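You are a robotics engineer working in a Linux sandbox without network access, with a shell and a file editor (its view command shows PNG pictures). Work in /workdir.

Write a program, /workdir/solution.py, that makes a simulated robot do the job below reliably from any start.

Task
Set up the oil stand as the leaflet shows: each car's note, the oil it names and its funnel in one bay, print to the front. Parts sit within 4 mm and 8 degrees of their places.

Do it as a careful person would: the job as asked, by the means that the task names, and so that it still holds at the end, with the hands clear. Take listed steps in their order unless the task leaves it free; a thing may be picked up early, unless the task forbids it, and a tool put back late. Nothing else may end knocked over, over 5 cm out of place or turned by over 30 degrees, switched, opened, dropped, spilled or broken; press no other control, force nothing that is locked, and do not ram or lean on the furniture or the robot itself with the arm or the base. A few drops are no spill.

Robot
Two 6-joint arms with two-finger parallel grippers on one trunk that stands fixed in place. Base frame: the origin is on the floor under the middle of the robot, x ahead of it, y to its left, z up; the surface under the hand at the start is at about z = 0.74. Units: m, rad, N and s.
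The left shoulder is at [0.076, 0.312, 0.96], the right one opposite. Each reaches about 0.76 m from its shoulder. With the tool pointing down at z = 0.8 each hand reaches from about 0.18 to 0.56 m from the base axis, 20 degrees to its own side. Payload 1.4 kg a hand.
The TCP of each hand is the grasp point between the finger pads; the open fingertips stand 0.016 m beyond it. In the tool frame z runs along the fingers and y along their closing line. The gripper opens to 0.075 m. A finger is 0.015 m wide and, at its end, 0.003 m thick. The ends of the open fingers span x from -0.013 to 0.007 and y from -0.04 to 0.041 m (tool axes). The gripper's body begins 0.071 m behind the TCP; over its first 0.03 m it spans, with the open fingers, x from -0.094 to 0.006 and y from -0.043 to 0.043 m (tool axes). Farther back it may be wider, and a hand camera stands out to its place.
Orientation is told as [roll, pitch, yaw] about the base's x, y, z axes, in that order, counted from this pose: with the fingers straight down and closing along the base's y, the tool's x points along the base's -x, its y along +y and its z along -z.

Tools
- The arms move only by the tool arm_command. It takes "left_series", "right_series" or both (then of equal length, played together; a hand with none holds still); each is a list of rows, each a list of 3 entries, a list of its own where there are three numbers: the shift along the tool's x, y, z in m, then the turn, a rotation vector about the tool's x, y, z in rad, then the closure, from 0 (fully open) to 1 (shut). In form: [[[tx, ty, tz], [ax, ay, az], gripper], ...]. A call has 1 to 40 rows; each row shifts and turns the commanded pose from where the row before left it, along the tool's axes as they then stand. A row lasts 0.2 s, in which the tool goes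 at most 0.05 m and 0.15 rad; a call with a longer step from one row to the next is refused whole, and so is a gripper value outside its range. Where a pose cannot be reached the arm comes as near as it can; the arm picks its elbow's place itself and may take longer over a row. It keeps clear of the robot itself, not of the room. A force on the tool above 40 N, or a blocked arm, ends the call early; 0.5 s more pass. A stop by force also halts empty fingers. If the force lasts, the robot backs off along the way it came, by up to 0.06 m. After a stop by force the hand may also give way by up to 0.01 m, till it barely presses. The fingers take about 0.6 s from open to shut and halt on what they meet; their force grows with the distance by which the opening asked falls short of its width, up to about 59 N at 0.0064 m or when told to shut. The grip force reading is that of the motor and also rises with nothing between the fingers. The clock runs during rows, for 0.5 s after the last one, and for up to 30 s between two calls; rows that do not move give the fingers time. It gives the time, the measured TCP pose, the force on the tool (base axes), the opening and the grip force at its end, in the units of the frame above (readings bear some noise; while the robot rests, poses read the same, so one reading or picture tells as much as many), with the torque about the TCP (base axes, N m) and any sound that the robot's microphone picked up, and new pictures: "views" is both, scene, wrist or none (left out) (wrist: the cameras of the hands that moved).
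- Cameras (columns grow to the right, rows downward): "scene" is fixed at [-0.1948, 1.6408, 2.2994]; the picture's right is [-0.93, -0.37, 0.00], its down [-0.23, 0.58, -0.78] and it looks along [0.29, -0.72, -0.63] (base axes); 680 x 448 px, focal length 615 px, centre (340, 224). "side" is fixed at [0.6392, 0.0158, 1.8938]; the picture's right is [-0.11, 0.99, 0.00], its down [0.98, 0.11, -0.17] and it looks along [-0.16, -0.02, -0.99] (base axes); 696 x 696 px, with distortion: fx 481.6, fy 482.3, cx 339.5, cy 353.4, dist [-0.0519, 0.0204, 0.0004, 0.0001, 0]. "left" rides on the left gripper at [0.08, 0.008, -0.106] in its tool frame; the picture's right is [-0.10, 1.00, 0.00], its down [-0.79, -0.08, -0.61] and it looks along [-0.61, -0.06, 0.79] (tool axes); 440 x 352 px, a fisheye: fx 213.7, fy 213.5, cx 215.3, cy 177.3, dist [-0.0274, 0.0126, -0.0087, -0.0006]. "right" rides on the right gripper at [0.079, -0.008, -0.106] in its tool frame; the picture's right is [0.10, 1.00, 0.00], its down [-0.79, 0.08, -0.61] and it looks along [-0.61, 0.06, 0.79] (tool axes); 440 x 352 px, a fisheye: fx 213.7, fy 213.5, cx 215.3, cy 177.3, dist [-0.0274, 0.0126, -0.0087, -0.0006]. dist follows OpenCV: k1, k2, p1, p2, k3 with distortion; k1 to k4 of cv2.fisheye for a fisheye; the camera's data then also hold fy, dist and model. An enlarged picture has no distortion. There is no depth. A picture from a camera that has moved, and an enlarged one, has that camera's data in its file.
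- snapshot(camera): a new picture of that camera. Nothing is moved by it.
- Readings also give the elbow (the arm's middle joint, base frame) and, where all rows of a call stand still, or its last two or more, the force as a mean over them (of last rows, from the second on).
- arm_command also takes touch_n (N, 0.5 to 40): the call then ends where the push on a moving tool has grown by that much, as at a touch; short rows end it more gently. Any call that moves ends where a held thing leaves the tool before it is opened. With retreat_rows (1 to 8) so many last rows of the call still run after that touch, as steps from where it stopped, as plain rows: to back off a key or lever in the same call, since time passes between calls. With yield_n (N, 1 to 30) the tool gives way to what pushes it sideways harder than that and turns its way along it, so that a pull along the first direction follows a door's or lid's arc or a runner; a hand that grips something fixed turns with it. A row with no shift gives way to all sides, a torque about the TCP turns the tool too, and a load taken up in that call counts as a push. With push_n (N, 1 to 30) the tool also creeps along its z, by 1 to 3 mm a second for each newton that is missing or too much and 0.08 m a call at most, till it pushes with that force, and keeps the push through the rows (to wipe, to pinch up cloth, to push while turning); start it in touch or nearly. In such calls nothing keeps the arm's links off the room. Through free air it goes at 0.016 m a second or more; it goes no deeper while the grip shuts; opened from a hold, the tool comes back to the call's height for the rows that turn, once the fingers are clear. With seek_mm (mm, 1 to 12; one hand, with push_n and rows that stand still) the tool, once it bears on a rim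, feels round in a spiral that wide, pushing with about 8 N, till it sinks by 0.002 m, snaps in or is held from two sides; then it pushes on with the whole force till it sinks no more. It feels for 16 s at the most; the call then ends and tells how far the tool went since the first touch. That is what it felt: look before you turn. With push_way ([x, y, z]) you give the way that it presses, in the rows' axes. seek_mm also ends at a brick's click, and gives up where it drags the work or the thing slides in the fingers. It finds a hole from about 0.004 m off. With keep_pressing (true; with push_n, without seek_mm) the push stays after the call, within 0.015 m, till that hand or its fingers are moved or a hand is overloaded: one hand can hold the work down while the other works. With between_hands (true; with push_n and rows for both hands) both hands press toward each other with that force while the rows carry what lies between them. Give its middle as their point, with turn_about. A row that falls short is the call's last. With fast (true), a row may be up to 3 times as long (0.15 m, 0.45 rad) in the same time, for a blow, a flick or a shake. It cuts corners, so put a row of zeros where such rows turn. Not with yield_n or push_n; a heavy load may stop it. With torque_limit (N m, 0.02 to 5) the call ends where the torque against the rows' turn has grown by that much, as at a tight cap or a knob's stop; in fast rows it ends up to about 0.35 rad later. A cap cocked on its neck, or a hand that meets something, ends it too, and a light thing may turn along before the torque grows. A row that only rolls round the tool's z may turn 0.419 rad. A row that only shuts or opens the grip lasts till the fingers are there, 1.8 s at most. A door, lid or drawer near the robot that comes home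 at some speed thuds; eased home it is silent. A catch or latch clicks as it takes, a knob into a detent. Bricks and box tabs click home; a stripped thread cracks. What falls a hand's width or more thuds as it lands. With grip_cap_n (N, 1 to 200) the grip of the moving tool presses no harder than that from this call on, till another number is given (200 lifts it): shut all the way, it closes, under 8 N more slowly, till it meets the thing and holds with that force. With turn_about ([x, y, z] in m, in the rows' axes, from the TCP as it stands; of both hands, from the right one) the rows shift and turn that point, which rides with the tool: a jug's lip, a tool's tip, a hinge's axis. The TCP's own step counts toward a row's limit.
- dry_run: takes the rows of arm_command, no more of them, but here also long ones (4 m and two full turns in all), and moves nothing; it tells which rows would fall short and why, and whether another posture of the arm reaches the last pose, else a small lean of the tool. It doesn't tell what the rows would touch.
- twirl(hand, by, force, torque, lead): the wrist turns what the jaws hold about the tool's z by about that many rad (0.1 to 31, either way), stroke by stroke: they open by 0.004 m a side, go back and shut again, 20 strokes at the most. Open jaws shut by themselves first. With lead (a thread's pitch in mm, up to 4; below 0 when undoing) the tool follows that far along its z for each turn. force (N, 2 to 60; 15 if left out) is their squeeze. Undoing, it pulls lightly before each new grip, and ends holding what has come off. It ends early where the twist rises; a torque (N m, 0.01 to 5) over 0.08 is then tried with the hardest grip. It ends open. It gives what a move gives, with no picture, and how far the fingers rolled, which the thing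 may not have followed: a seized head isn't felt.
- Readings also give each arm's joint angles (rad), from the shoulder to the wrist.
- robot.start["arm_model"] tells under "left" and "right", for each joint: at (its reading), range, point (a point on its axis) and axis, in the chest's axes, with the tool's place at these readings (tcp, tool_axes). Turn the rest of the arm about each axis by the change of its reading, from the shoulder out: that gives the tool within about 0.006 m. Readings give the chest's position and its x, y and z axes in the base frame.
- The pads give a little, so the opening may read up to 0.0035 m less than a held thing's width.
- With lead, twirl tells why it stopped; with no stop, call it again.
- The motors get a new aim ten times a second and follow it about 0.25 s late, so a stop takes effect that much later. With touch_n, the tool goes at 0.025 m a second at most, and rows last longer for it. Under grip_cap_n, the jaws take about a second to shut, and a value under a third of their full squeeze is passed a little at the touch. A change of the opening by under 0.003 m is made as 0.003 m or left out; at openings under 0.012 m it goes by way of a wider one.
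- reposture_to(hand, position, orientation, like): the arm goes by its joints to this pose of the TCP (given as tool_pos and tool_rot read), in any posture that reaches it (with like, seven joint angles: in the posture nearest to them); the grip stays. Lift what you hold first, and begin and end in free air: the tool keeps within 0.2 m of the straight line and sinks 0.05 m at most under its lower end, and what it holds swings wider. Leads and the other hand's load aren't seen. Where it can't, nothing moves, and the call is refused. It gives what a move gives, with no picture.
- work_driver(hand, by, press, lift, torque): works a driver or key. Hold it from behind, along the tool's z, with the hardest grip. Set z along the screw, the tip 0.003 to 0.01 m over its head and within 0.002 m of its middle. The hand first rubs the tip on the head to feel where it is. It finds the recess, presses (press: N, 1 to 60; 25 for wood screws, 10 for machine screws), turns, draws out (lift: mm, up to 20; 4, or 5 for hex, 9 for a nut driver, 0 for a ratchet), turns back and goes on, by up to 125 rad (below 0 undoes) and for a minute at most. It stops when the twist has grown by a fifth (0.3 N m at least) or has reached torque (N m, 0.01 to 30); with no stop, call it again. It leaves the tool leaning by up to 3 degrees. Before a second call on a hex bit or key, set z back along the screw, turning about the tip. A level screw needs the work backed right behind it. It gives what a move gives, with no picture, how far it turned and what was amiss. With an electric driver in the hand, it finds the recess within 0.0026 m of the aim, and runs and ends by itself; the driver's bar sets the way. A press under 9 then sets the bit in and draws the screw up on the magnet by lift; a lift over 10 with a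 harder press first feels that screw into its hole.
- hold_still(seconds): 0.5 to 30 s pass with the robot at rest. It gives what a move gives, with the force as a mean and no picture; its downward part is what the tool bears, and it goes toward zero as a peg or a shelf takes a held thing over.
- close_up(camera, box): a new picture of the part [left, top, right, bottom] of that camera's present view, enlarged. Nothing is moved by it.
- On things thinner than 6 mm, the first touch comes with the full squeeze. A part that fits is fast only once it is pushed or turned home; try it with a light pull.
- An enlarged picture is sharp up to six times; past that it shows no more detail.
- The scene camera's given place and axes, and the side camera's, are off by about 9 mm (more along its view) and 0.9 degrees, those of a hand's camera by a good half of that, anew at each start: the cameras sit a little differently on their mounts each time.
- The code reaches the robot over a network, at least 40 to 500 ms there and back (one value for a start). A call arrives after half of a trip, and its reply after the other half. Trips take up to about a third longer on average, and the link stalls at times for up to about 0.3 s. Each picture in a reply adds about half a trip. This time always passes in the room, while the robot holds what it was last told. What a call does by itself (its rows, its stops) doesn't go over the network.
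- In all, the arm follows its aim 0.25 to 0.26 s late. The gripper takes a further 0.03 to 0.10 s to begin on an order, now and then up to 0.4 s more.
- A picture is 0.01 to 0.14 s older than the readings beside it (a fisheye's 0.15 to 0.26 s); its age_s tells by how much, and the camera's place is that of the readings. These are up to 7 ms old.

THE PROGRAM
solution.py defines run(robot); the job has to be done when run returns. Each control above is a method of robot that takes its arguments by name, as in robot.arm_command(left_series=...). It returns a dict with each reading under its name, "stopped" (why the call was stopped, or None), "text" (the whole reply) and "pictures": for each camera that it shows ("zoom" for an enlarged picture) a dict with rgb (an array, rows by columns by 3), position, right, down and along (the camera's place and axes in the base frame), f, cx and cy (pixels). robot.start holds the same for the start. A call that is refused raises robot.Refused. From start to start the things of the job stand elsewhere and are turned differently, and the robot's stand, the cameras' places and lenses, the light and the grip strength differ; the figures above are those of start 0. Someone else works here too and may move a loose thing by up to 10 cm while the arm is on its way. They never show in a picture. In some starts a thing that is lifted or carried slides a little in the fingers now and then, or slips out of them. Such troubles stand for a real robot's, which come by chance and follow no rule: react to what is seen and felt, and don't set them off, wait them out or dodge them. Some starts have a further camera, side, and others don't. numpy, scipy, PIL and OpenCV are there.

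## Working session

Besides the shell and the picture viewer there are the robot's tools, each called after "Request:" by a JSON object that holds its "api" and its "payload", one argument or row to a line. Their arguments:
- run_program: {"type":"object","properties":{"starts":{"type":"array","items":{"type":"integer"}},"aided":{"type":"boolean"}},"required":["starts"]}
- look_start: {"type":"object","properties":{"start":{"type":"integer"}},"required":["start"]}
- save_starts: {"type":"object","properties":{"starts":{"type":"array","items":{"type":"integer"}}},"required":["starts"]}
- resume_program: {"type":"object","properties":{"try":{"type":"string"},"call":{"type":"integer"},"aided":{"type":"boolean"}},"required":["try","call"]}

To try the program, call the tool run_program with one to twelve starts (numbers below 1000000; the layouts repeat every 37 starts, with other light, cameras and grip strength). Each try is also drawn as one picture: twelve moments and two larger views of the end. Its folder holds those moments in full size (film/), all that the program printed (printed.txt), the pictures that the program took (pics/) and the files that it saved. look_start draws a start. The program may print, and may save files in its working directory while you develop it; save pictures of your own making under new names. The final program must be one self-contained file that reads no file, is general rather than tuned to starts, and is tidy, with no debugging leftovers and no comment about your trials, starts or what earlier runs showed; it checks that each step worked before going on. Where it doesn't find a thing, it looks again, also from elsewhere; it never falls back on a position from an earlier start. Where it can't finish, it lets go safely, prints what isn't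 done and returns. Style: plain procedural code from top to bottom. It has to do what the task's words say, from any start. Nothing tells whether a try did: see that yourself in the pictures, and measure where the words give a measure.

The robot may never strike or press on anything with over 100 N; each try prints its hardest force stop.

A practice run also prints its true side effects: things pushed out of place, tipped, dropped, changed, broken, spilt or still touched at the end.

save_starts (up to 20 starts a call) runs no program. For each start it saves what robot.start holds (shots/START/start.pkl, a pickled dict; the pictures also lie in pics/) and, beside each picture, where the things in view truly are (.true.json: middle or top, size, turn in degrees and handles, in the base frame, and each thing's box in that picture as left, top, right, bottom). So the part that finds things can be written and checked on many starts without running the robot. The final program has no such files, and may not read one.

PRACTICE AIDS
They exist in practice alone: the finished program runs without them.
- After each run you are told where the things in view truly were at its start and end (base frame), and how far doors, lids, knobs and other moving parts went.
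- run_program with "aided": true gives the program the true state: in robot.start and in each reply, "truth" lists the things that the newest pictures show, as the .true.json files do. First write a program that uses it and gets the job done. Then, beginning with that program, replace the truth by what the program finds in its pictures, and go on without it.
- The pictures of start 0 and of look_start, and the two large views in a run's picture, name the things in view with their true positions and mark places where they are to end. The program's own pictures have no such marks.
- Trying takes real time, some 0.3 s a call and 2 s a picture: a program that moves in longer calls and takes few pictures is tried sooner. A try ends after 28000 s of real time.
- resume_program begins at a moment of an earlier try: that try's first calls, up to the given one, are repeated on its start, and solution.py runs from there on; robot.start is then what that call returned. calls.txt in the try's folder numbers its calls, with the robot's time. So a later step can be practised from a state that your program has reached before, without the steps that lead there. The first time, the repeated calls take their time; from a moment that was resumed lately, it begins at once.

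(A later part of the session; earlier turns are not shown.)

```bash
cd /workdir && ls && wc -l p_*.py d_*.py t*.py && cat mk && cat p_geom.py p_shapes.py
```

```text
__pycache__
d_a.py
d_b.py
d_base.py
d_survey.py
ex1.py
ex2.py
ex3.py
ex4.py
ex5.py
ex_base.py
fitstand.py
handview.py
kin0.py
mk
mont.py
old_grasp.py
p_calib.py
p_find.py
p_geom.py
p_grasp.py
p_job.py
p_move.py
p_plan.py
p_shapes.py
p_vision.py
piclib.py
pics
runs
shots
solution.py
start0
t1.py
t10.py
t11.py
t12.py
t2.py
t3.py
t4.py
t5.py
t6.py
t7.py
t8.py
t9.py
t9b.py
t_dev.py
t_run.py
truthlib.py
v
   104 p_calib.py
   106 p_find.py
   129 p_geom.py
   151 p_grasp.py
   117 p_job.py
   134 p_move.py
   155 p_plan.py
   238 p_shapes.py
   159 p_vision.py
     9 d_a.py
    17 d_b.py
    62 d_base.py
    11 d_survey.py
     7 t1.py
    23 t10.py
    34 t11.py
    11 t12.py
    11 t2.py
    24 t3.py
     6 t4.py
    38 t5.py
    88 t6.py
    37 t7.py
    47 t8.py
    50 t9.py
     5 t9b.py
    86 t_dev.py
   418 t_run.py
     8 truthlib.py
  2285 total
#!/bin/bash
cd /workdir
parts=$(ls -U p_geom.py p_shapes.py p_vision.py p_calib.py p_plan.py p_move.py p_find.py p_grasp.py p_job.py 2>/dev/null)
if [ "$1" = sol ]; then shift; cat $parts "$@" > solution.py; python -m py_compile solution.py
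else t=$1; shift; cat $parts t_dev.py $t > t_run_$$.py; OMP_NUM_THREADS=1 OPENBLAS_NUM_THREADS=1 python t_run_$$.py "$@"; rm t_run_$$.py; fi
from types import SimpleNamespace

import cv2
import numpy as np
from scipy.sparse.csgraph import dijkstra
from scipy.spatial.transform import Rotation

RANDOM = np.random.default_rng(1)

# ---------------------------------------------------------------- poses

X, Y, Z = np.eye(3)
DOWN = np.diag([-1.0, 1.0, -1.0])


def vec(*values):
    return np.array(values, float)


def unit(v):
    return v / np.maximum(np.linalg.norm(v, axis=-1, keepdims=True), 1e-12)


def pose(R=np.eye(3), p=(0.0, 0.0, 0.0)):
    R, p = np.asarray(R, float), np.asarray(p, float)
    T = np.zeros(np.broadcast_shapes(R.shape[:-2], p.shape[:-1]) + (4, 4))
    T[..., :3, :3], T[..., :3, 3], T[..., 3, 3] = R, p, 1.0
    return T


def shift(p):
    return pose(p=p)


def spin(w):
    return pose(Rotation.from_rotvec(w.reshape(-1, 3)).as_matrix().reshape(w.shape + (3,)))


def turn(axis, angle):
    return spin(np.asarray(angle, float)[..., None] * axis)


def inv(T):
    R = np.swapaxes(T[..., :3, :3], -1, -2)
    return pose(R, -(R @ T[..., :3, 3:])[..., 0])


def apply(T, points):
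    return points @ np.swapaxes(T[..., :3, :3], -1, -2) + T[..., None, :3, 3]


def rotvec(T):
    return Rotation.from_matrix(T[..., :3, :3].reshape(-1, 3, 3)).as_rotvec().reshape(T.shape[:-2] + (3,))


def step(d):
    """The pose of a shift d[:3] and a rotation vector d[3:]."""
    return pose(spin(d[..., 3:])[..., :3, :3], d[..., :3])


def unstep(T):
    return np.concatenate([T[..., :3, 3], rotvec(T)], -1)


def apart(A, B):
    """Distance and angle between poses."""
    d = unstep(inv(A) @ B)
    return np.linalg.norm(d[..., :3], axis=-1), np.linalg.norm(d[..., 3:], axis=-1)


def mesh(*axes):
    """Every combination of the given values, one array for each axis."""
    return [a.ravel() for a in np.meshgrid(*[np.asarray(a, float) for a in axes], indexing="ij")]


# ---------------------------------------------------------------- kinematics

SIDE = {"left": 1.0, "right": -1.0}
UPPER, FORE, FORE_BEND, WRIST = 0.264, 0.25224, 0.24017, 0.074
GRIP_POINT = vec(0.044, 0.0, 0.1663)
LOW = vec(-2.5, -0.75, 0.30, -1.535, -1.53, -2.059)
HIGH = vec(2.5, 2.05, 3.05, 1.535, 1.53, 2.059)


def arm_root(hand):
    return vec(0.06, 0.3 * SIDE[hand], 0.96)


def joint_frames(hand, q):
    """Frames at the six joints and at the TCP. Joints: swing, three pitches, side bend, roll."""
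    q = np.asarray(q, float)
    swing = shift(arm_root(hand)) @ turn(Z, q[..., 0])
    shoulder = swing @ shift(0.02 * X) @ turn(Y, q[..., 1])
    elbow = shoulder @ shift(UPPER * Z) @ turn(Y, q[..., 2] - FORE_BEND)
    pitch = elbow @ shift(FORE * Z) @ turn(Y, q[..., 3] + FORE_BEND - np.pi)
    bend = pitch @ shift(-WRIST * Z) @ turn(X, q[..., 4])
    roll = bend @ turn(Z, q[..., 5])
    return [swing, shoulder, elbow, pitch, bend, roll, roll @ pose(DOWN, DOWN @ GRIP_POINT)]


def forward(hand, q):
    return joint_frames(hand, q)[-1]


def inverse(hand, T):
    """Joint angles for tool poses, and how far (rad) they stay within the joints' ranges."""
    wrist = T[..., :3, 3] - T[..., :3, :3] @ GRIP_POINT - arm_root(hand)
    swing = np.arctan2(wrist[..., 1], wrist[..., 0])
    M = turn(Z, -swing)[..., :3, :3] @ T[..., :3, :3] @ DOWN
    pitch = np.arctan2(M[..., 0, 2], M[..., 2, 2])
    out = np.hypot(wrist[..., 0], wrist[..., 1]) - 0.02 + WRIST * np.sin(pitch)
    up = wrist[..., 2] + WRIST * np.cos(pitch)
    cosine = (out ** 2 + up ** 2 - UPPER ** 2 - FORE ** 2) / (2 * UPPER * FORE)
    fold = np.arccos(np.clip(cosine, -1, 1))
    shoulder = np.arctan2(out, up) - np.arctan2(FORE * np.sin(fold), UPPER + FORE * np.cos(fold))
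    elbow = fold + FORE_BEND
    q = np.stack([swing, shoulder, elbow, pitch - shoulder - elbow + np.pi,
                  -np.arcsin(np.clip(M[..., 1, 2], -1, 1)), np.arctan2(M[..., 1, 0], M[..., 1, 1])], -1)
    return q, np.minimum(q - LOW, HIGH - q).min(-1) - np.maximum(cosine - 1, 0)


def read_pose(reply, hand):
    return pose(Rotation.from_euler("xyz", reply[hand + "_tool_rot"]).as_matrix() @ DOWN, reply[hand + "_tool_pos"])


def read_joints(reply, hand):
    q, s = np.array(reply[hand + "_joint angles"]), SIDE[hand]
    return vec(-s * q[0], q[1], q[3], q[4], s * (q[5] - np.pi / 2), s * q[6])

# ---------------------------------------------------------------- shapes
# A shape has solids (boxes with rounded upright edges: middle, half sizes, radius), edges (point,
# tangent, way out, the two faces that meet there, the tone on the inner side) and marks (point,
# tone, weight: above zero where that tone should show, below zero where it should not).

MM = 0.001

# A tone is the least of some ramps over a colour's redness, blueness and brightness (logarithms,
# reckoned against the bench) and a constant. It is about 0 on the bench and 1 on the thing.
RAMPS = {
    "light": [(0, 0, 2.9, 0)],
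    "dark": [(0, 0, -2.9, 0)],
    "brown": [(6, 0, 0, -0.15), (0, 0, -2.5, 0.25), (-3, 0, 0, 2.9)],
    "white": [(0, 4.5, 0, -0.1), (0, 0, 2.9, 1), (5, 0, 0, 2.3)],
    "steel": [(0, 4.5, 0, -0.1), (5, 0, 0, 2.3)],
    "green": [(-3.3, -3.3, 0, 0), (-6, 0, 0, 0)],
    "blue": [(-1.7, 1.7, 0, -0.6)],
    "orange": [(0, -5, 0, 0), (8, 0, 3.2, -0.2), (9, 0, 0, 0), (0, 0, 0, 1.6)],
    "red": [(2.5, 0, 0, -1.3), (0, 2, 0, 1.6)],
    "grey": [(0, 0, -2.2, 0.1), (-6, 0, 0, 1.6), (5, 0, 0, 1.7)],
    "slate": [(0, 5.5, 0, 0.1), (0, 0, -2, 0.1), (5, 0, 0, 1.7)],
    "black": [(0, 0, -1.2, -0.3), (-5, 0, 0, 2)],
}
TONES = list(RAMPS)


def solid(x, y, z0, z1, hx, hy, radius=0.0):
    return vec(x, y, (z0 + z1) / 2, hx, hy, (z1 - z0) / 2, radius) * MM


def ring(hx, hy, radius, nx, ny, arc):
    """Corners of a rounded rectangle, anticlockwise."""
    points = []
    for k, count in enumerate((nx, ny, nx, ny)):
        signs = vec(*((1, 1), (-1, 1), (-1, -1), (1, -1), (1, 1))[k:k + 2])
        angles = (k + np.linspace(0, 1, arc + 1)) * np.pi / 2
        first, second = signs * (hx - radius, hy - radius)
        bend = first + radius * np.c_[np.cos(angles), np.sin(angles)]
        points += [bend[:-1], bend[-1] + np.arange(count)[:, None] / max(count, 1) * (second - first)]
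    return np.vstack(points)


def loft(sections, tone, at=(0, 0), pitch=5.0, arc=6):
    """Edges of a closed body through sections (z, half x, half y, corner radius), in mm."""
    sections = vec(*sections)
    nx, ny = np.ceil(2 * (sections[:, 1:3] - sections[:, 3:]).max(0) / pitch).astype(int)
    levels = [a + (b - a) * t for a, b in zip(sections, sections[1:])
              for t in np.linspace(0, 1, int(np.ceil((b[0] - a[0]) / pitch)), endpoint=False)] + [sections[-1]]
    V = np.array([np.insert(ring(*s[1:], nx, ny, arc) + at, 2, s[0], axis=1) for s in levels]) * MM
    W = np.roll(V, -1, 1)
    N = unit(np.cross(W[1:] - V[:-1], V[1:] - W[:-1]))
    lid = np.broadcast_to(Z, N[:1].shape)
    rows = []
    for a, b, n, m in ((V[:-1], V[1:], N, np.roll(N, 1, 1)),
                       (V, W, np.concatenate([-lid, N]), np.concatenate([N, lid]))):
        for front, back in ((n, m), (m, n)):
            rows.append(np.concatenate([(a + b) / 2, unit(b - a), n + m, front, back], -1).reshape(-1, 15))
    rows = np.vstack(rows)
    rows = rows[(rows[:, 9:12] * rows[:, 12:15]).sum(1) < 0.9999]
    return np.insert(rows, 15, TONES.index(tone), axis=1)


def outline(x, y, z, hx, hy, radius, tone, pitch=5.0):
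    """Edges of a rounded rectangle drawn on a face that looks up, in mm."""
    nx, ny = np.ceil(2 * vec(hx - radius, hy - radius) / pitch).astype(int)
    V = np.insert(ring(hx, hy, radius, nx, ny, int(np.ceil(radius / 2.5))) + (x, y), 2, z, axis=1) * MM
    W = np.roll(V, -1, 0)
    D = unit(W - V)
    return np.c_[(V + W) / 2, D, np.cross(D, Z), np.tile(vec(0, 0, 1, 0, 0, 0, TONES.index(tone)), (len(V), 1))]


def moved(edges, T):
    out = edges.copy()
    out[:, :15] = (edges[:, :15].reshape(-1, 5, 3) @ T[:3, :3].T).reshape(-1, 15)
    out[:, :3] += T[:3, 3]
    return out


def disc(z, radius):
    return z, radius, radius, radius


def hoop(z, hx, hy, radius, pitch=16.0):
    """Points round a rounded rectangle at a height."""
    nx, ny = np.ceil(2 * vec(hx - radius, hy - radius) / pitch).astype(int)
    return np.insert(ring(hx, hy, radius, nx, ny, int(np.ceil(1.6 * radius / pitch))), 2, z, axis=1)


def marks(tone, weight, *points):
    points = np.vstack(points) * MM
    return np.c_[points, np.tile(vec(TONES.index(tone), weight / len(points)), (len(points), 1))]


def shape(solids, edges, tints):
    skin = [hoop(z, *s[[3, 4, 6]], 0.01) + (*s[:2], 0)
            for s in solids for z in s[2] + np.linspace(-1, 1, 2 + int(s[5] / 0.008)) * s[5]]
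    return {"solids": np.array(solids), "edges": np.vstack(edges), "marks": np.vstack(tints), "skin": np.vstack(skin)}


# The stand's frame is the frame of the whole job. It lies on the bench under the middle of the
# stand's plate, x points to the back. Every part's own frame is parallel to it once the part is set.
BAY = {"orange": 78.0, "blue": 0.0, "green": -78.0}
PLATE, SLOT_X, POCKET_X, RAIL_X, POST_Y, POST_TOP = 10.4, -60.5, -10.5, 49.5, 123.0, 108.4


def stand_shape():
    solids = [solid(0, 0, 0, PLATE, 82.3, 132, 6), solid(SLOT_X, 0, 0, 20.9, 9, 117),
              solid(POCKET_X, 0, 0, 27.7, 28.8, 117), solid(RAIL_X, 0, 0, 16, 31.3, 117)]
    edges = [loft([(0, 82.3, 132, 6), (PLATE, 82.3, 132, 6)], "dark", pitch=7),
             outline(SLOT_X, 0, 20.9, 8.85, 116.7, 2, "light", 9),
             outline(POCKET_X, 0, 27.7, 28.8, 116.7, 2, "light", 7),
             outline(RAIL_X, 0, 16, 31, 116.7, 2, "light", 9), outline(RAIL_X, 0, 16, 26.15, 104.3, 0, "dark", 7)]
    for y in BAY.values():
        edges += [outline(SLOT_X, y, 20.9, 1.75, 35, 0, "dark", 7), outline(POCKET_X, y, 27.7, 22.5, 30.5, 0, "dark"),
                  outline(-76.5, y, PLATE, 5.6, 31, 0, "light", 4)]
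    for side in (-1, 1):
        y = side * POST_Y
        solids += [solid(RAIL_X, y, 0, POST_TOP, 7, 7, 7), solid(RAIL_X, y, 0, 125.4, 4, 4, 4)]
        edges += [outline(RAIL_X, y, POST_TOP, 7, 7, 7, "white"), outline(-75.5, side * 124, 11.4, 6, 6, 6, "light")]
    inside = np.vstack([hoop(10, 79, 129, 6), hoop(10, 74, 124, 6), hoop(10, 60, 110, 6, 30)])
    tints = [marks("brown", 1, inside[(inside[:, 0] > -68) | (np.abs(np.abs(inside[:, 1]) - 39) < 7)]),
             marks("brown", -1, hoop(3, 87, 137, 9), hoop(0, 94, 144, 14, 24), hoop(0, 108, 158, 20, 30))]
    return {**shape(solids, edges, tints), "hides_itself": True}


def tray_shape():
    tints = [marks("steel", 1, hoop(9, 13, 92, 0, 14)), marks("steel", -1, hoop(9, 33, 112, 0, 20), hoop(9, 9, 124, 0, 250))]
    return shape([solid(0, 0, 0, 18, 24.5, 102.5, 6)], [outline(0, 0, 17.8, 23.8, 101.8, 6, "steel")], tints)


def rail_shape():
    holes = [(y, 10.45) for y in BAY.values()] + [(y, 4.6) for y in (-POST_Y, POST_Y)]
    edges = [outline(0, 0, 12, 20, 133, 5.6, "white")] + [outline(0, y, 12, r, r, r, "dark") for y, r in holes]
    tints = [marks("white", 1, hoop(12, 15, 128, 0, 16)), marks("white", -0.7, hoop(6, 30, 143, 0, 24)),
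             marks("white", -0.3, *[hoop(12, 4, 4, 0) + (0, y, 0) for y in BAY.values()])]
    return shape([solid(0, 0, 0, 12, 20, 133, 5.6)], edges, tints)


FUNNEL = [disc(0, 4.4), disc(85.5, 10), disc(142, 27.4)]


def funnel_shape(tone):
    """Its frame lies in the tip, z points to the mouth, the tab to -y."""
    def hoops(heights, grow, pitch):
        return [hoop(*disc(z, np.interp(z, *vec(*FUNNEL).T[:2]) + grow), pitch) for z in heights]
    solids = [solid(0, 0, low, *disc(high, r)) for low, high, r in
              ((0, 40, 6.5), (40, 88, 10), (88, 106, 15), (106, 124, 21), (124, 142, 28))]
    tints = [marks(tone, 1, *hoops((6, 25, 45, 65, 85), -4, 30), *hoops((105, 122, 137), -5, 16)),
             marks(tone, -1, *hoops((5, 35, 65, 90, 115, 138), 9, 30), [(0, 0, -10)] * 3, hoop(*disc(156, 20), 30))]
    return shape(solids + [solid(0, -32, 139, 142, 6.5, 6)], [loft(FUNNEL, tone, pitch=4, arc=8)], tints)


def bottle_shape(tone, cap):
    """Its label looks to -x."""
    body = loft([(0, 17.5, 25.5, 10), (3.5, 21, 29, 12.5), (100, 21, 29, 12.5), (105, 20.1, 28, 11.5), disc(119.5, 10.5)], tone)
    body = body[((body[:, 9:12] * body[:, 12:15]).sum(1) > 0.3) & (body[:, 2] < 0.117) | (body[:, 2] < 1e-4)]
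    solids = [solid(0, 0, 0, 106, 21, 29, 12), solid(0, 0, 106, 114, 17, 22, 12), solid(0, 0, 114, 146, 15, 15, 15)]
    tints = [marks(tone, 0.5, *[hoop(z, 16, 24, 10, 20) for z in (9, 22, 100)]),
             marks(cap, 0.5, hoop(*disc(133, 10)), hoop(*disc(142, 10))),
             marks(cap, -0.5, *[hoop(z, 29, 37, 18, 30) for z in (2, 50, 100)]), marks(cap, -0.5, hoop(*disc(146, 24)))]
    shoulder = outline(0, 0, 105, 20.1, 28, 11.5, "light", 4)
    shoulder[:, 9:12] = shoulder[:, 6:9]
    label = moved(outline(61, 0, 21, 32, 19.5, 0, "brown"), turn(Y, -np.pi / 2))
    return shape(solids, [body, shoulder, label, loft([disc(128.5, 14.9), disc(145.3, 14.9)], cap, pitch=4)], tints)


def note_shape(tone):
    """Its print looks to -x."""
    def border(half, top, low):
        return [(0, y, top) for y in np.linspace(-half, half, 9)] + [(0, y, z) for y in (-half, half) for z in range(low, 46, 8)]
    edges = loft([(0, 1, 34, 0), (48, 1, 34, 0)], tone, pitch=3, arc=0)
    tints = [marks(tone, 1, border(32.3, 46.2, 14)), marks(tone, -1, border(40, 56, 20))]
    return shape([solid(0, 0, 0, 48, 1, 34)], [edges], tints)


def rack_shape():
    tints = [marks("slate", 1, hoop(12, 49, 37, 0, 12)), marks("slate", -1, hoop(3, 64, 52, 0, 16))]
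    return shape([solid(0, 0, 0, 14, 54, 42, 4)], [loft([(0, 54, 42, 4), (14, 54, 42, 4)], "dark")], tints)


def neighbours():
    """Room to be kept out of: the bench, the two leaflets, the viscosity rig and the shelf."""
    def leaflet(x, y):
        return [(shift(vec(x, y, 0) * MM) @ turn(Y, 0.5), np.array([solid(25, 0, 0, 305, 25, 218)])),
                (np.eye(4), np.array([solid(x + 100, y, 0, 8, 100, 218)]))]
    rig = [solid(-185, -600, 0, 86, 85, 240), solid(-42, -412, 0, 57, 62, 61), solid(-130, -800, 0, 180, 160, 290)]
    shelf = shift(vec(-45, 435, 0) * MM) @ turn(Z, -0.285), np.array([solid(200, 400, -700, 1000, 215, 400)])
    return [(np.eye(4), np.array([solid(0, 0, -50, 0, 900, 1200)])), (np.eye(4), np.array(rig)), shelf,
            *leaflet(198, -10), *leaflet(132, -657)]


# ---------------------------------------------------------------- the hand

# Sections of a finger in the tool's frame: z, back edge, thickness, gap of the back edge off the pad.
FINGER = vec((13.7, -5.3, 2.54, 0), (6.7, -11, 3.92, 0.05), (-1.3, -18.05, 5.34, 0.22), (-11.3, -27.15, 7.02, 0.76),
             (-23.3, -37.9, 11.74, 1.5), (-35.3, -49.1, 16.91, 2.28), (-45.3, -66, 21, 2), (-50, -94, 26, 2),
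             (-66, -94, 26, 2)) * MM
FINGER_FRONT, FINGER_TIP, OPENING = 0.0074, 0.016, 0.075


def finger_sections(heights):
    return np.array([np.interp(-heights, -FINGER[:, 0], column) for column in FINGER.T[1:]])


def finger_shape(width):
    """The outlines of the fingers as the hand's camera sees them."""
    z = np.linspace(0.013, -0.035, 25)
    back, thick, gap = finger_sections(z)
    edges, tints = [], []
    for side in (-1, 1):
        for x, y, way in ((FINGER_FRONT + 0 * z, thick, side * Y), (back, gap, -side * Y)):
            V = np.c_[x, side * (width / 2 + y), z]
            edges.append(np.c_[(V[1:] + V[:-1]) / 2, unit(V[1:] - V[:-1]),
                               np.tile([*way, *X, 0, 0, 0, TONES.index("black")], (len(z) - 1, 1))])
            tints += [marks("black", 0.2, (V[3::2] - 0.0015 * way) / MM), marks("black", -0.2, (V[::2] + 0.003 * way) / MM)]
        tints += [marks("black", weight, [(1, side * (width / 2 + 0.001) / MM, z)]) for weight, z in ((0.1, 12), (-0.1, 22))]
    return {"edges": np.vstack(edges), "marks": np.vstack(tints)}


def hand_hulls(width):
    """Sets of points whose convex hulls cover the hand."""
    z = np.r_[FINGER_TIP, FINGER[:, 0]]
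    back, thick, _ = finger_sections(z)
    hulls = [np.array([(x, side * (width / 2 + y), z[j]) for j in (i, i + 1)
                       for x in (FINGER_FRONT, back[j]) for y in (0, thick[j])])
             for side in (-1, 1) for i in range(len(z) - 1)]
    return hulls + [np.c_[tuple(mesh((-0.094, -0.04, 0.01), np.linspace(-0.05, 0.05, 5), (-0.06, -0.1, -0.14)))]]


def hand_balls(width):
    """Balls (middle, radius) that fill the hand. They are a little larger the farther back they lie."""
    z = vec(14.7, 10, 5, 0, -6, -13, -21, -31, -43, -56) * MM
    balls = [(x, side * (width + thick) / 2, height, thick / 2 + 0.05 * (FINGER_TIP - height))
             for height, back, thick, _ in zip(z, *finger_sections(z)) for side in (-1, 1)
             for x in np.linspace(back + thick / 2, FINGER_FRONT - thick / 2, 5)]
    body = np.c_[tuple(mesh(np.linspace(-82, -6, 5), np.linspace(-32, 32, 4), [-78], [20]))]
    rest = vec((-44, 0, -105, 36), (-44, 0, -135, 36), (0, 0, -112, 22), (28, 0, -120, 22), (55, 0, -122, 24), (82, 0, -112, 30))
    return np.vstack([balls, body * MM, rest * MM])
```

```bash
cd /workdir && cat p_vision.py p_calib.py
```

```text
# ---------------------------------------------------------------- pictures

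TONE_TABLE = np.array([(ramps * 4)[:4] for ramps in RAMPS.values()], np.float32)


def to_pixels(pic, v):
    """Pixels of points given in a hand camera's frame."""
    r = np.maximum(np.hypot(v[..., 0], v[..., 1]), 1e-9)
    angle = np.arctan2(r, v[..., 2])
    a, k = np.minimum(angle, 1.3) ** 2, pic.dist
    scale = angle * (1 + a * (k[0] + a * (k[1] + a * (k[2] + a * k[3])))) / r
    return np.stack([v[..., i] * scale * pic.focal[i] + pic.centre[i] for i in (0, 1)], -1)


def project(pic, points):
    return to_pixels(pic, (points - pic.T[:3, 3]) @ pic.T[:3, :3])


def sample(image, uv):
    flat = uv.reshape(-1, uv.shape[-2], 2).astype(np.float32)
    parts = [cv2.remap(image, flat[i:i + 30000], None, cv2.INTER_LINEAR) for i in range(0, len(flat), 30000)]
    return np.concatenate(parts).reshape(uv.shape[:-1] + image.shape[2:]).astype(np.float32)


def tone_of(pic, colours, tones):
    """How much each colour is of the tone beside it."""
    r, g, b = np.moveaxis(np.log(colours / pic.bench + 0.05), -1, 0)
    return np.minimum.reduce([(r - g) * ramp[..., 0] + (b - g) * ramp[..., 1] + g * ramp[..., 2] + ramp[..., 3]
                              for ramp in np.moveaxis(TONE_TABLE[tones.astype(int)], -2, 0)])


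def new_picture(raw):
    """A picture with its lens. Its `free` pixels are those that show the room."""
    rgb = cv2.GaussianBlur(np.asarray(raw["rgb"], np.uint8), (0, 0), 0.7)
    pic = SimpleNamespace(rgb=rgb, dist=[float(k) for k in raw["dist"]], focal=(raw["f"], raw["fy"]),
                          centre=(raw["cx"] - 0.5, raw["cy"] - 0.5), free=np.zeros(rgb.shape[:2], np.uint8))
    v, u = np.indices(pic.free.shape)
    pic.free[2:-2, 2:-2] = (np.hypot(u - raw["cx"], v - raw["cy"]) < 1.04 * raw["f"])[2:-2, 2:-2]
    return pic


def blot(pic, hulls):
    """The picture without what these hulls of points cover."""
    cover = np.zeros_like(pic.free)
    for points in hulls:
        cv2.fillConvexPoly(cover, cv2.convexHull(np.round(project(pic, points)).astype(np.int32)), 1)
    return SimpleNamespace(**{**vars(pic), "free": pic.free * (1 - cv2.dilate(cover, np.ones((7, 7), np.uint8)))})


def blocked(points, eye, bodies, grow=0.0):
    """Which points lie, seen from the eye, behind one of the bodies (pairs of pose and solids)."""
    hidden = np.zeros(len(points), bool)
    for T, solids in bodies:
        p, e = apply(inv(T), points), apply(inv(T), eye.reshape(-1, 3))
        ray = unit(e - p) + 1e-12
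        start = (p + 0.002 * ray)[:, None] - solids[:, :3]
        half = solids[:, 3:6] + grow
        a, b = (-half - start) / ray[:, None], (half - start) / ray[:, None]
        enter, leave = np.minimum(a, b).max(-1), np.maximum(a, b).min(-1)
        hidden |= ((leave > np.maximum(enter, 0)) & (enter < np.linalg.norm(e - p, axis=1)[:, None])).any(1)
    return hidden


def likeness(pics, tints, poses):
    """For each pose, how well the marks agree with the pictures: up to 1, about 0 for no such thing."""
    scores = []
    for some in np.array_split(poses, 1 + len(poses) * len(tints) // 100000):
        points, total, seen = apply(some, tints[:, :3]).astype(np.float32), 0, 0
        for pic in pics:
            uv = project(pic, points)
            free = sample(pic.free, uv)
            total = total + free * (np.clip(tone_of(pic, sample(pic.rgb, uv), tints[:, 3]), 0, 1) - 0.5)
            seen = seen + free
        scores.append((total / np.maximum(seen, min(len(pics), 2))) @ tints[:, 4])
    return np.concatenate(scores)


def home_in(pics, tints, T, spread, about=None, count=300):
    """The pose near T, within about `spread` in the frame `about`, where the marks agree best."""
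    about = T if about is None else about
    own, mean, root = inv(about) @ T, np.zeros(6), np.eye(6)
    for _ in range(7):
        x = mean + RANDOM.normal(size=(count, 6)) @ root
        score = likeness(pics, tints, about @ step(x * spread) @ own) - 0.01 * (x ** 2).sum(1)
        best = x[np.argsort(-score)[:24]]
        mean, root = best.mean(0), np.linalg.cholesky(1.3 * np.cov(best.T) + 1e-4 * np.eye(6)).T
    return about @ step(mean * spread) @ own


def seen_edges(pic, form, T, others):
    """The edges of a shape that a picture should show: points, pixels, outward normals, tones."""
    eye = pic.T[:3, 3]
    E = form["edges"]
    view = apply(inv(T), eye[None]) - E[:, :3]
    E = moved(E[((E[:, 9:12] * view).sum(1) > 0) & ((E[:, 12:15] * view).sum(1) <= 0)], T)
    plane = np.cross(E[:, 3:6], unit(eye - E[:, :3]))
    uv = project(pic, E[:, :3])
    keep = np.linalg.norm(plane, axis=1) > 0.45
    if keep.any():
        keep &= sample(pic.free, uv[None])[0] > 0
    keep[keep] = ~blocked(E[keep, :3], eye, others, 0.0015)
    if form.get("hides_itself"):
        keep[keep] = ~blocked(E[keep, :3], eye, [(T, form["solids"])], -0.0005)
    E, plane, uv = E[keep], plane[keep], uv[keep]
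    normal = unit(project(pic, E[:, :3] + 1e-4 * E[:, 3:6]) - uv)[:, ::-1] * (1, -1)
    outward = plane * np.sign((plane * E[:, 6:9]).sum(1))[:, None]
    normal *= np.sign(((project(pic, E[:, :3] + 1e-4 * outward) - uv) * normal).sum(1))[:, None]
    return E[:, :3], uv, normal, E[:, 15]


def find_edges(pic, uv, normal, tones, reach):
    """Along each normal: how far off the likeliest edge of the right colour is, and how clear it is."""
    t = np.arange(-reach - 2.0, reach + 2.1, 0.5 if reach < 6 else 1.0)
    gap = int(round(1 / (t[1] - t[0])))
    line = uv[:, None] + t[:, None] * normal[:, None]
    side = (normal[:, ::-1] * (1, -1))[:, None]
    colour = sum(sample(pic.rgb, line + s * side) for s in (-1, 0, 1)) / 3
    tone = tone_of(pic, colour, tones[:, None])
    middle = slice(2 * gap, -2 * gap)
    slope = np.linalg.norm(colour[:, 3 * gap:-gap] - colour[:, gap:-3 * gap], axis=-1)
    clear = np.clip(tone[:, :-4 * gap] - tone[:, 4 * gap:], 0, 1) * np.clip((slope - 3) / 12, 0, 1)
    clear *= sample(pic.free, line[:, middle])
    clear[:, 1:-1] *= (slope[:, 1:-1] >= slope[:, 2:]) & (slope[:, 1:-1] >= slope[:, :-2])
    t = t[middle]
    k = 1 + (clear * np.exp(-(t / reach) ** 2))[:, 1:-1].argmax(1)
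    rows = np.arange(len(k))
    a, b, c = slope[rows, k - 1], slope[rows, k], slope[rows, k + 1]
    return t[k] + np.clip(0.5 * (a - c) / np.minimum(a - 2 * b + c, -1e-6), -1, 1) / gap, clear[rows, k]


def fit(pics, form, T, spread, about=None, others=(), reaches=(6, 4, 3, 2, 2)):
    """Lay a shape's edges on those in the pictures. It may move by about `spread` in the frame `about`.

    Gives the pose, the share of its edges that were met, their number, and the information matrix."""
    about = T if about is None else about
    own, x = inv(about) @ T, np.zeros(6)
    for reach in reaches:
        frame, found = about @ step(x * spread), []
        for pic in pics:
            points, uv, normal, tones = seen_edges(pic, form, frame @ own, others)
            if len(points):
                offset, clear = find_edges(pic, uv, normal, tones, reach)
                found.append((pic, apply(inv(frame), points), uv + offset[:, None] * normal, normal, clear))
        if sum(len(f[1]) for f in found) < 8:
            return SimpleNamespace(T=T, met=0.0, count=0, info=np.zeros((6, 6)))
        clear = np.concatenate([f[4] for f in found])
        for width in (1.0, 0.7, 0.5):
            trials = about @ step((x + np.vstack([np.zeros(6), 1e-3 * np.eye(6)])) * spread)
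            miss = np.hstack([((project(pic, apply(trials, points)) - goal) * normal).sum(-1)
                              for pic, points, goal, normal, _ in found])
            J = (miss[1:] - miss[0]).T * 1e3
            weight = clear / (1 + (miss[0] / (width * max(reach - 0.7, 1))) ** 2) ** 2
            weight *= min(1, 80 / max(weight.sum(), 1)) / (0.3 * reach) ** 2
            H = J.T @ (J * weight[:, None])
            x -= np.linalg.solve(H + np.eye(6), J.T @ (weight * miss[0]) + x)
    met = np.minimum(2 * clear, 1) * np.exp(-(miss[0] / 1.2) ** 2)
    return SimpleNamespace(T=about @ step(x * spread) @ own, met=met.mean(), count=len(met), info=H / np.outer(spread, spread))


# ---------------------------------------------------------------- where the hands truly are
# The joint readings are off by some degrees. Every picture of the stand tells where the hand truly
# was, and a model of the arm (place of its base, joint offsets, slack at the tool) is fitted to that.

AHEAD = vec(0.48, 0.0, 0.74)
MODEL_SPREAD = vec(0.08, 0.1, 0.01, 0.005, 0.005, 0.05, 0.02, 0.02, 0.02, 0.055, 0.045, 0.035,
                   0.0007, 0.0007, 0.0007, 0.005, 0.005, 0.005)
MODEL_SLACK = vec(0.0007, 0.0007, 0.0007, 0.003, 0.003, 0.003)
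STAND, BENCH_SPOTS = stand_shape(), np.c_[tuple(mesh(np.arange(-0.26, 0.17, 0.01), np.arange(-0.3, 0.3, 0.01), [0]))]


def new_arm(start, hand):
    raw = start["pictures"][hand]
    U, _, V = np.linalg.svd(np.c_[raw["right"], raw["down"], raw["along"]])
    aim = read_pose(start, hand)
    return SimpleNamespace(hand=hand, aim=aim, q=read_joints(start, hand), closure=0.0, width=start[hand + "_gripper_width"],
                           mount=inv(aim) @ pose(U @ V, raw["position"]), mounts=[], model=np.zeros(18), sightings=[],
                           bias=np.eye(4), sag=np.zeros(6), held=None)


def base_of(model):
    return step(model[..., :6]) @ shift(-AHEAD)


def modelled(hand, model, q):
    return base_of(model) @ forward(hand, q + model[..., 6:12]) @ step(model[..., 12:])


def tool_at(arm, q):
    """The tool's true pose at these joint readings."""
    return arm.bias @ modelled(arm.hand, arm.model, q)


def joints_for(arm, T):
    """The readings at which the tool is truly at T, and how far they stay within the joints' ranges."""
    q, room = inverse(arm.hand, inv(arm.bias @ base_of(arm.model)) @ T @ inv(step(arm.model[12:])))
    q = q - arm.model[6:12]
    return q, np.minimum(room, np.minimum(q - LOW, HIGH - q).min(-1))


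def refit_model(arm):
    q, seen, root = (np.array(column) for column in zip(*arm.sightings))
    x = arm.model / MODEL_SPREAD
    for width in (30, 10, 5, 4):
        models = (x + np.vstack([np.zeros(18), 1e-3 * np.eye(18)])) * MODEL_SPREAD
        miss = (root @ unstep(inv(seen) @ modelled(arm.hand, models[:, None], q))[..., None])[..., 0]
        miss = (miss / np.sqrt(1 + (miss[0] ** 2).sum(1) / width ** 2)[:, None]).reshape(19, -1)
        J = (miss[1:] - miss[0]).T * 1e3
        x -= np.linalg.solve(J.T @ J + np.eye(18), J.T @ miss[0] + x)
    arm.model = x * MODEL_SPREAD


def place_picture(arm, pic, tool):
    """Give a picture the tool's pose, and read the bench's colour from it."""
    pic.tool, pic.T = tool, tool @ arm.mount
    uv = project(pic, BENCH_SPOTS[(np.abs(BENCH_SPOTS[:, :2]) > (0.09, 0.14)).any(1)])[None]
    colours = sample(pic.rgb, uv)[sample(pic.free, uv) > 0]
    if len(colours) > 30:
        arm.bench = np.maximum(np.median(colours, 0), 10)
    pic.bench = arm.bench


def fit_mount(arm, pic):
    """Correct the camera's place on the hand by the outlines of the fingers."""
    form, spread = finger_shape(arm.width), vec(0.006, 0.006, 0.006, 0.008, 0.008, 0.008)
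    T = pic.tool
    if not arm.mounts:
        T = home_in([pic], form["marks"], T, spread * vec(1, 1, 1, 0, 0, 0), pic.T, 600)
    found = fit([pic], form, T, spread, T @ inv(pic.tool) @ pic.T, reaches=(5, 4, 3, 2, 2, 2))
    if found.met > 0.6:
        arm.mounts.append(inv(found.T) @ pic.T)
        mount = arm.mount @ step(unstep(inv(arm.mount) @ np.array(arm.mounts)).mean(0))
        arm.sightings = [(q, seen @ arm.mount @ inv(mount), root) for q, seen, root in arm.sightings]
        arm.mount = mount


def sight_stand(arm, pic, others):
    """Find the stand in a picture, and let the arm's model learn from it."""
    def trial(T, spread, reaches):
        found = fit([pic], STAND, T, spread, pic.tool, others, reaches)
        return found if found.count > 40 else SimpleNamespace(met=0.0)
    near, far = vec(0.004, 0.004, 0.004, 0.02, 0.02, 0.02), vec(0.012, 0.012, 0.012, 0.06, 0.06, 0.06)
    wide = vec(0.06, 0.08, 0.01, 0.04, 0.04, 0.1) / (1 + min(len(arm.sightings), 4))
    found = trial(np.eye(4), near, (6, 4, 3, 2, 2))
    for _ in range(2 if arm.sightings else 5):
        if found.met < 0.58 and (found.met < 0.45 or len(arm.sightings) < 4):
            T = home_in([pic], STAND["marks"], np.eye(4), wide, count=1000)
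            found = max(found, trial(T, far, (8, 6, 5, 4, 3, 3, 2, 2)), key=lambda f: f.met)
    pic.met = found.met
    if found.met > 0.42:
        pic.seen = inv(found.T) @ pic.T
        pic.info = np.linalg.inv(np.linalg.inv(found.info + 1e-3 * np.eye(6)) + np.diag(MODEL_SLACK ** 2))
        arm.sightings.append((pic.q, pic.seen @ inv(arm.mount), np.linalg.cholesky(pic.info).T))
        refit_model(arm)


def best_tool(arm, pic):
    """Where the tool was for a picture, by the arm's model and the stand in that picture together."""
    tool = modelled(arm.hand, arm.model, pic.q)
    if pic.seen is None:
        return tool
    return tool @ step(MODEL_SLACK ** 2 * (pic.info @ unstep(inv(tool) @ pic.seen @ inv(arm.mount))))
```

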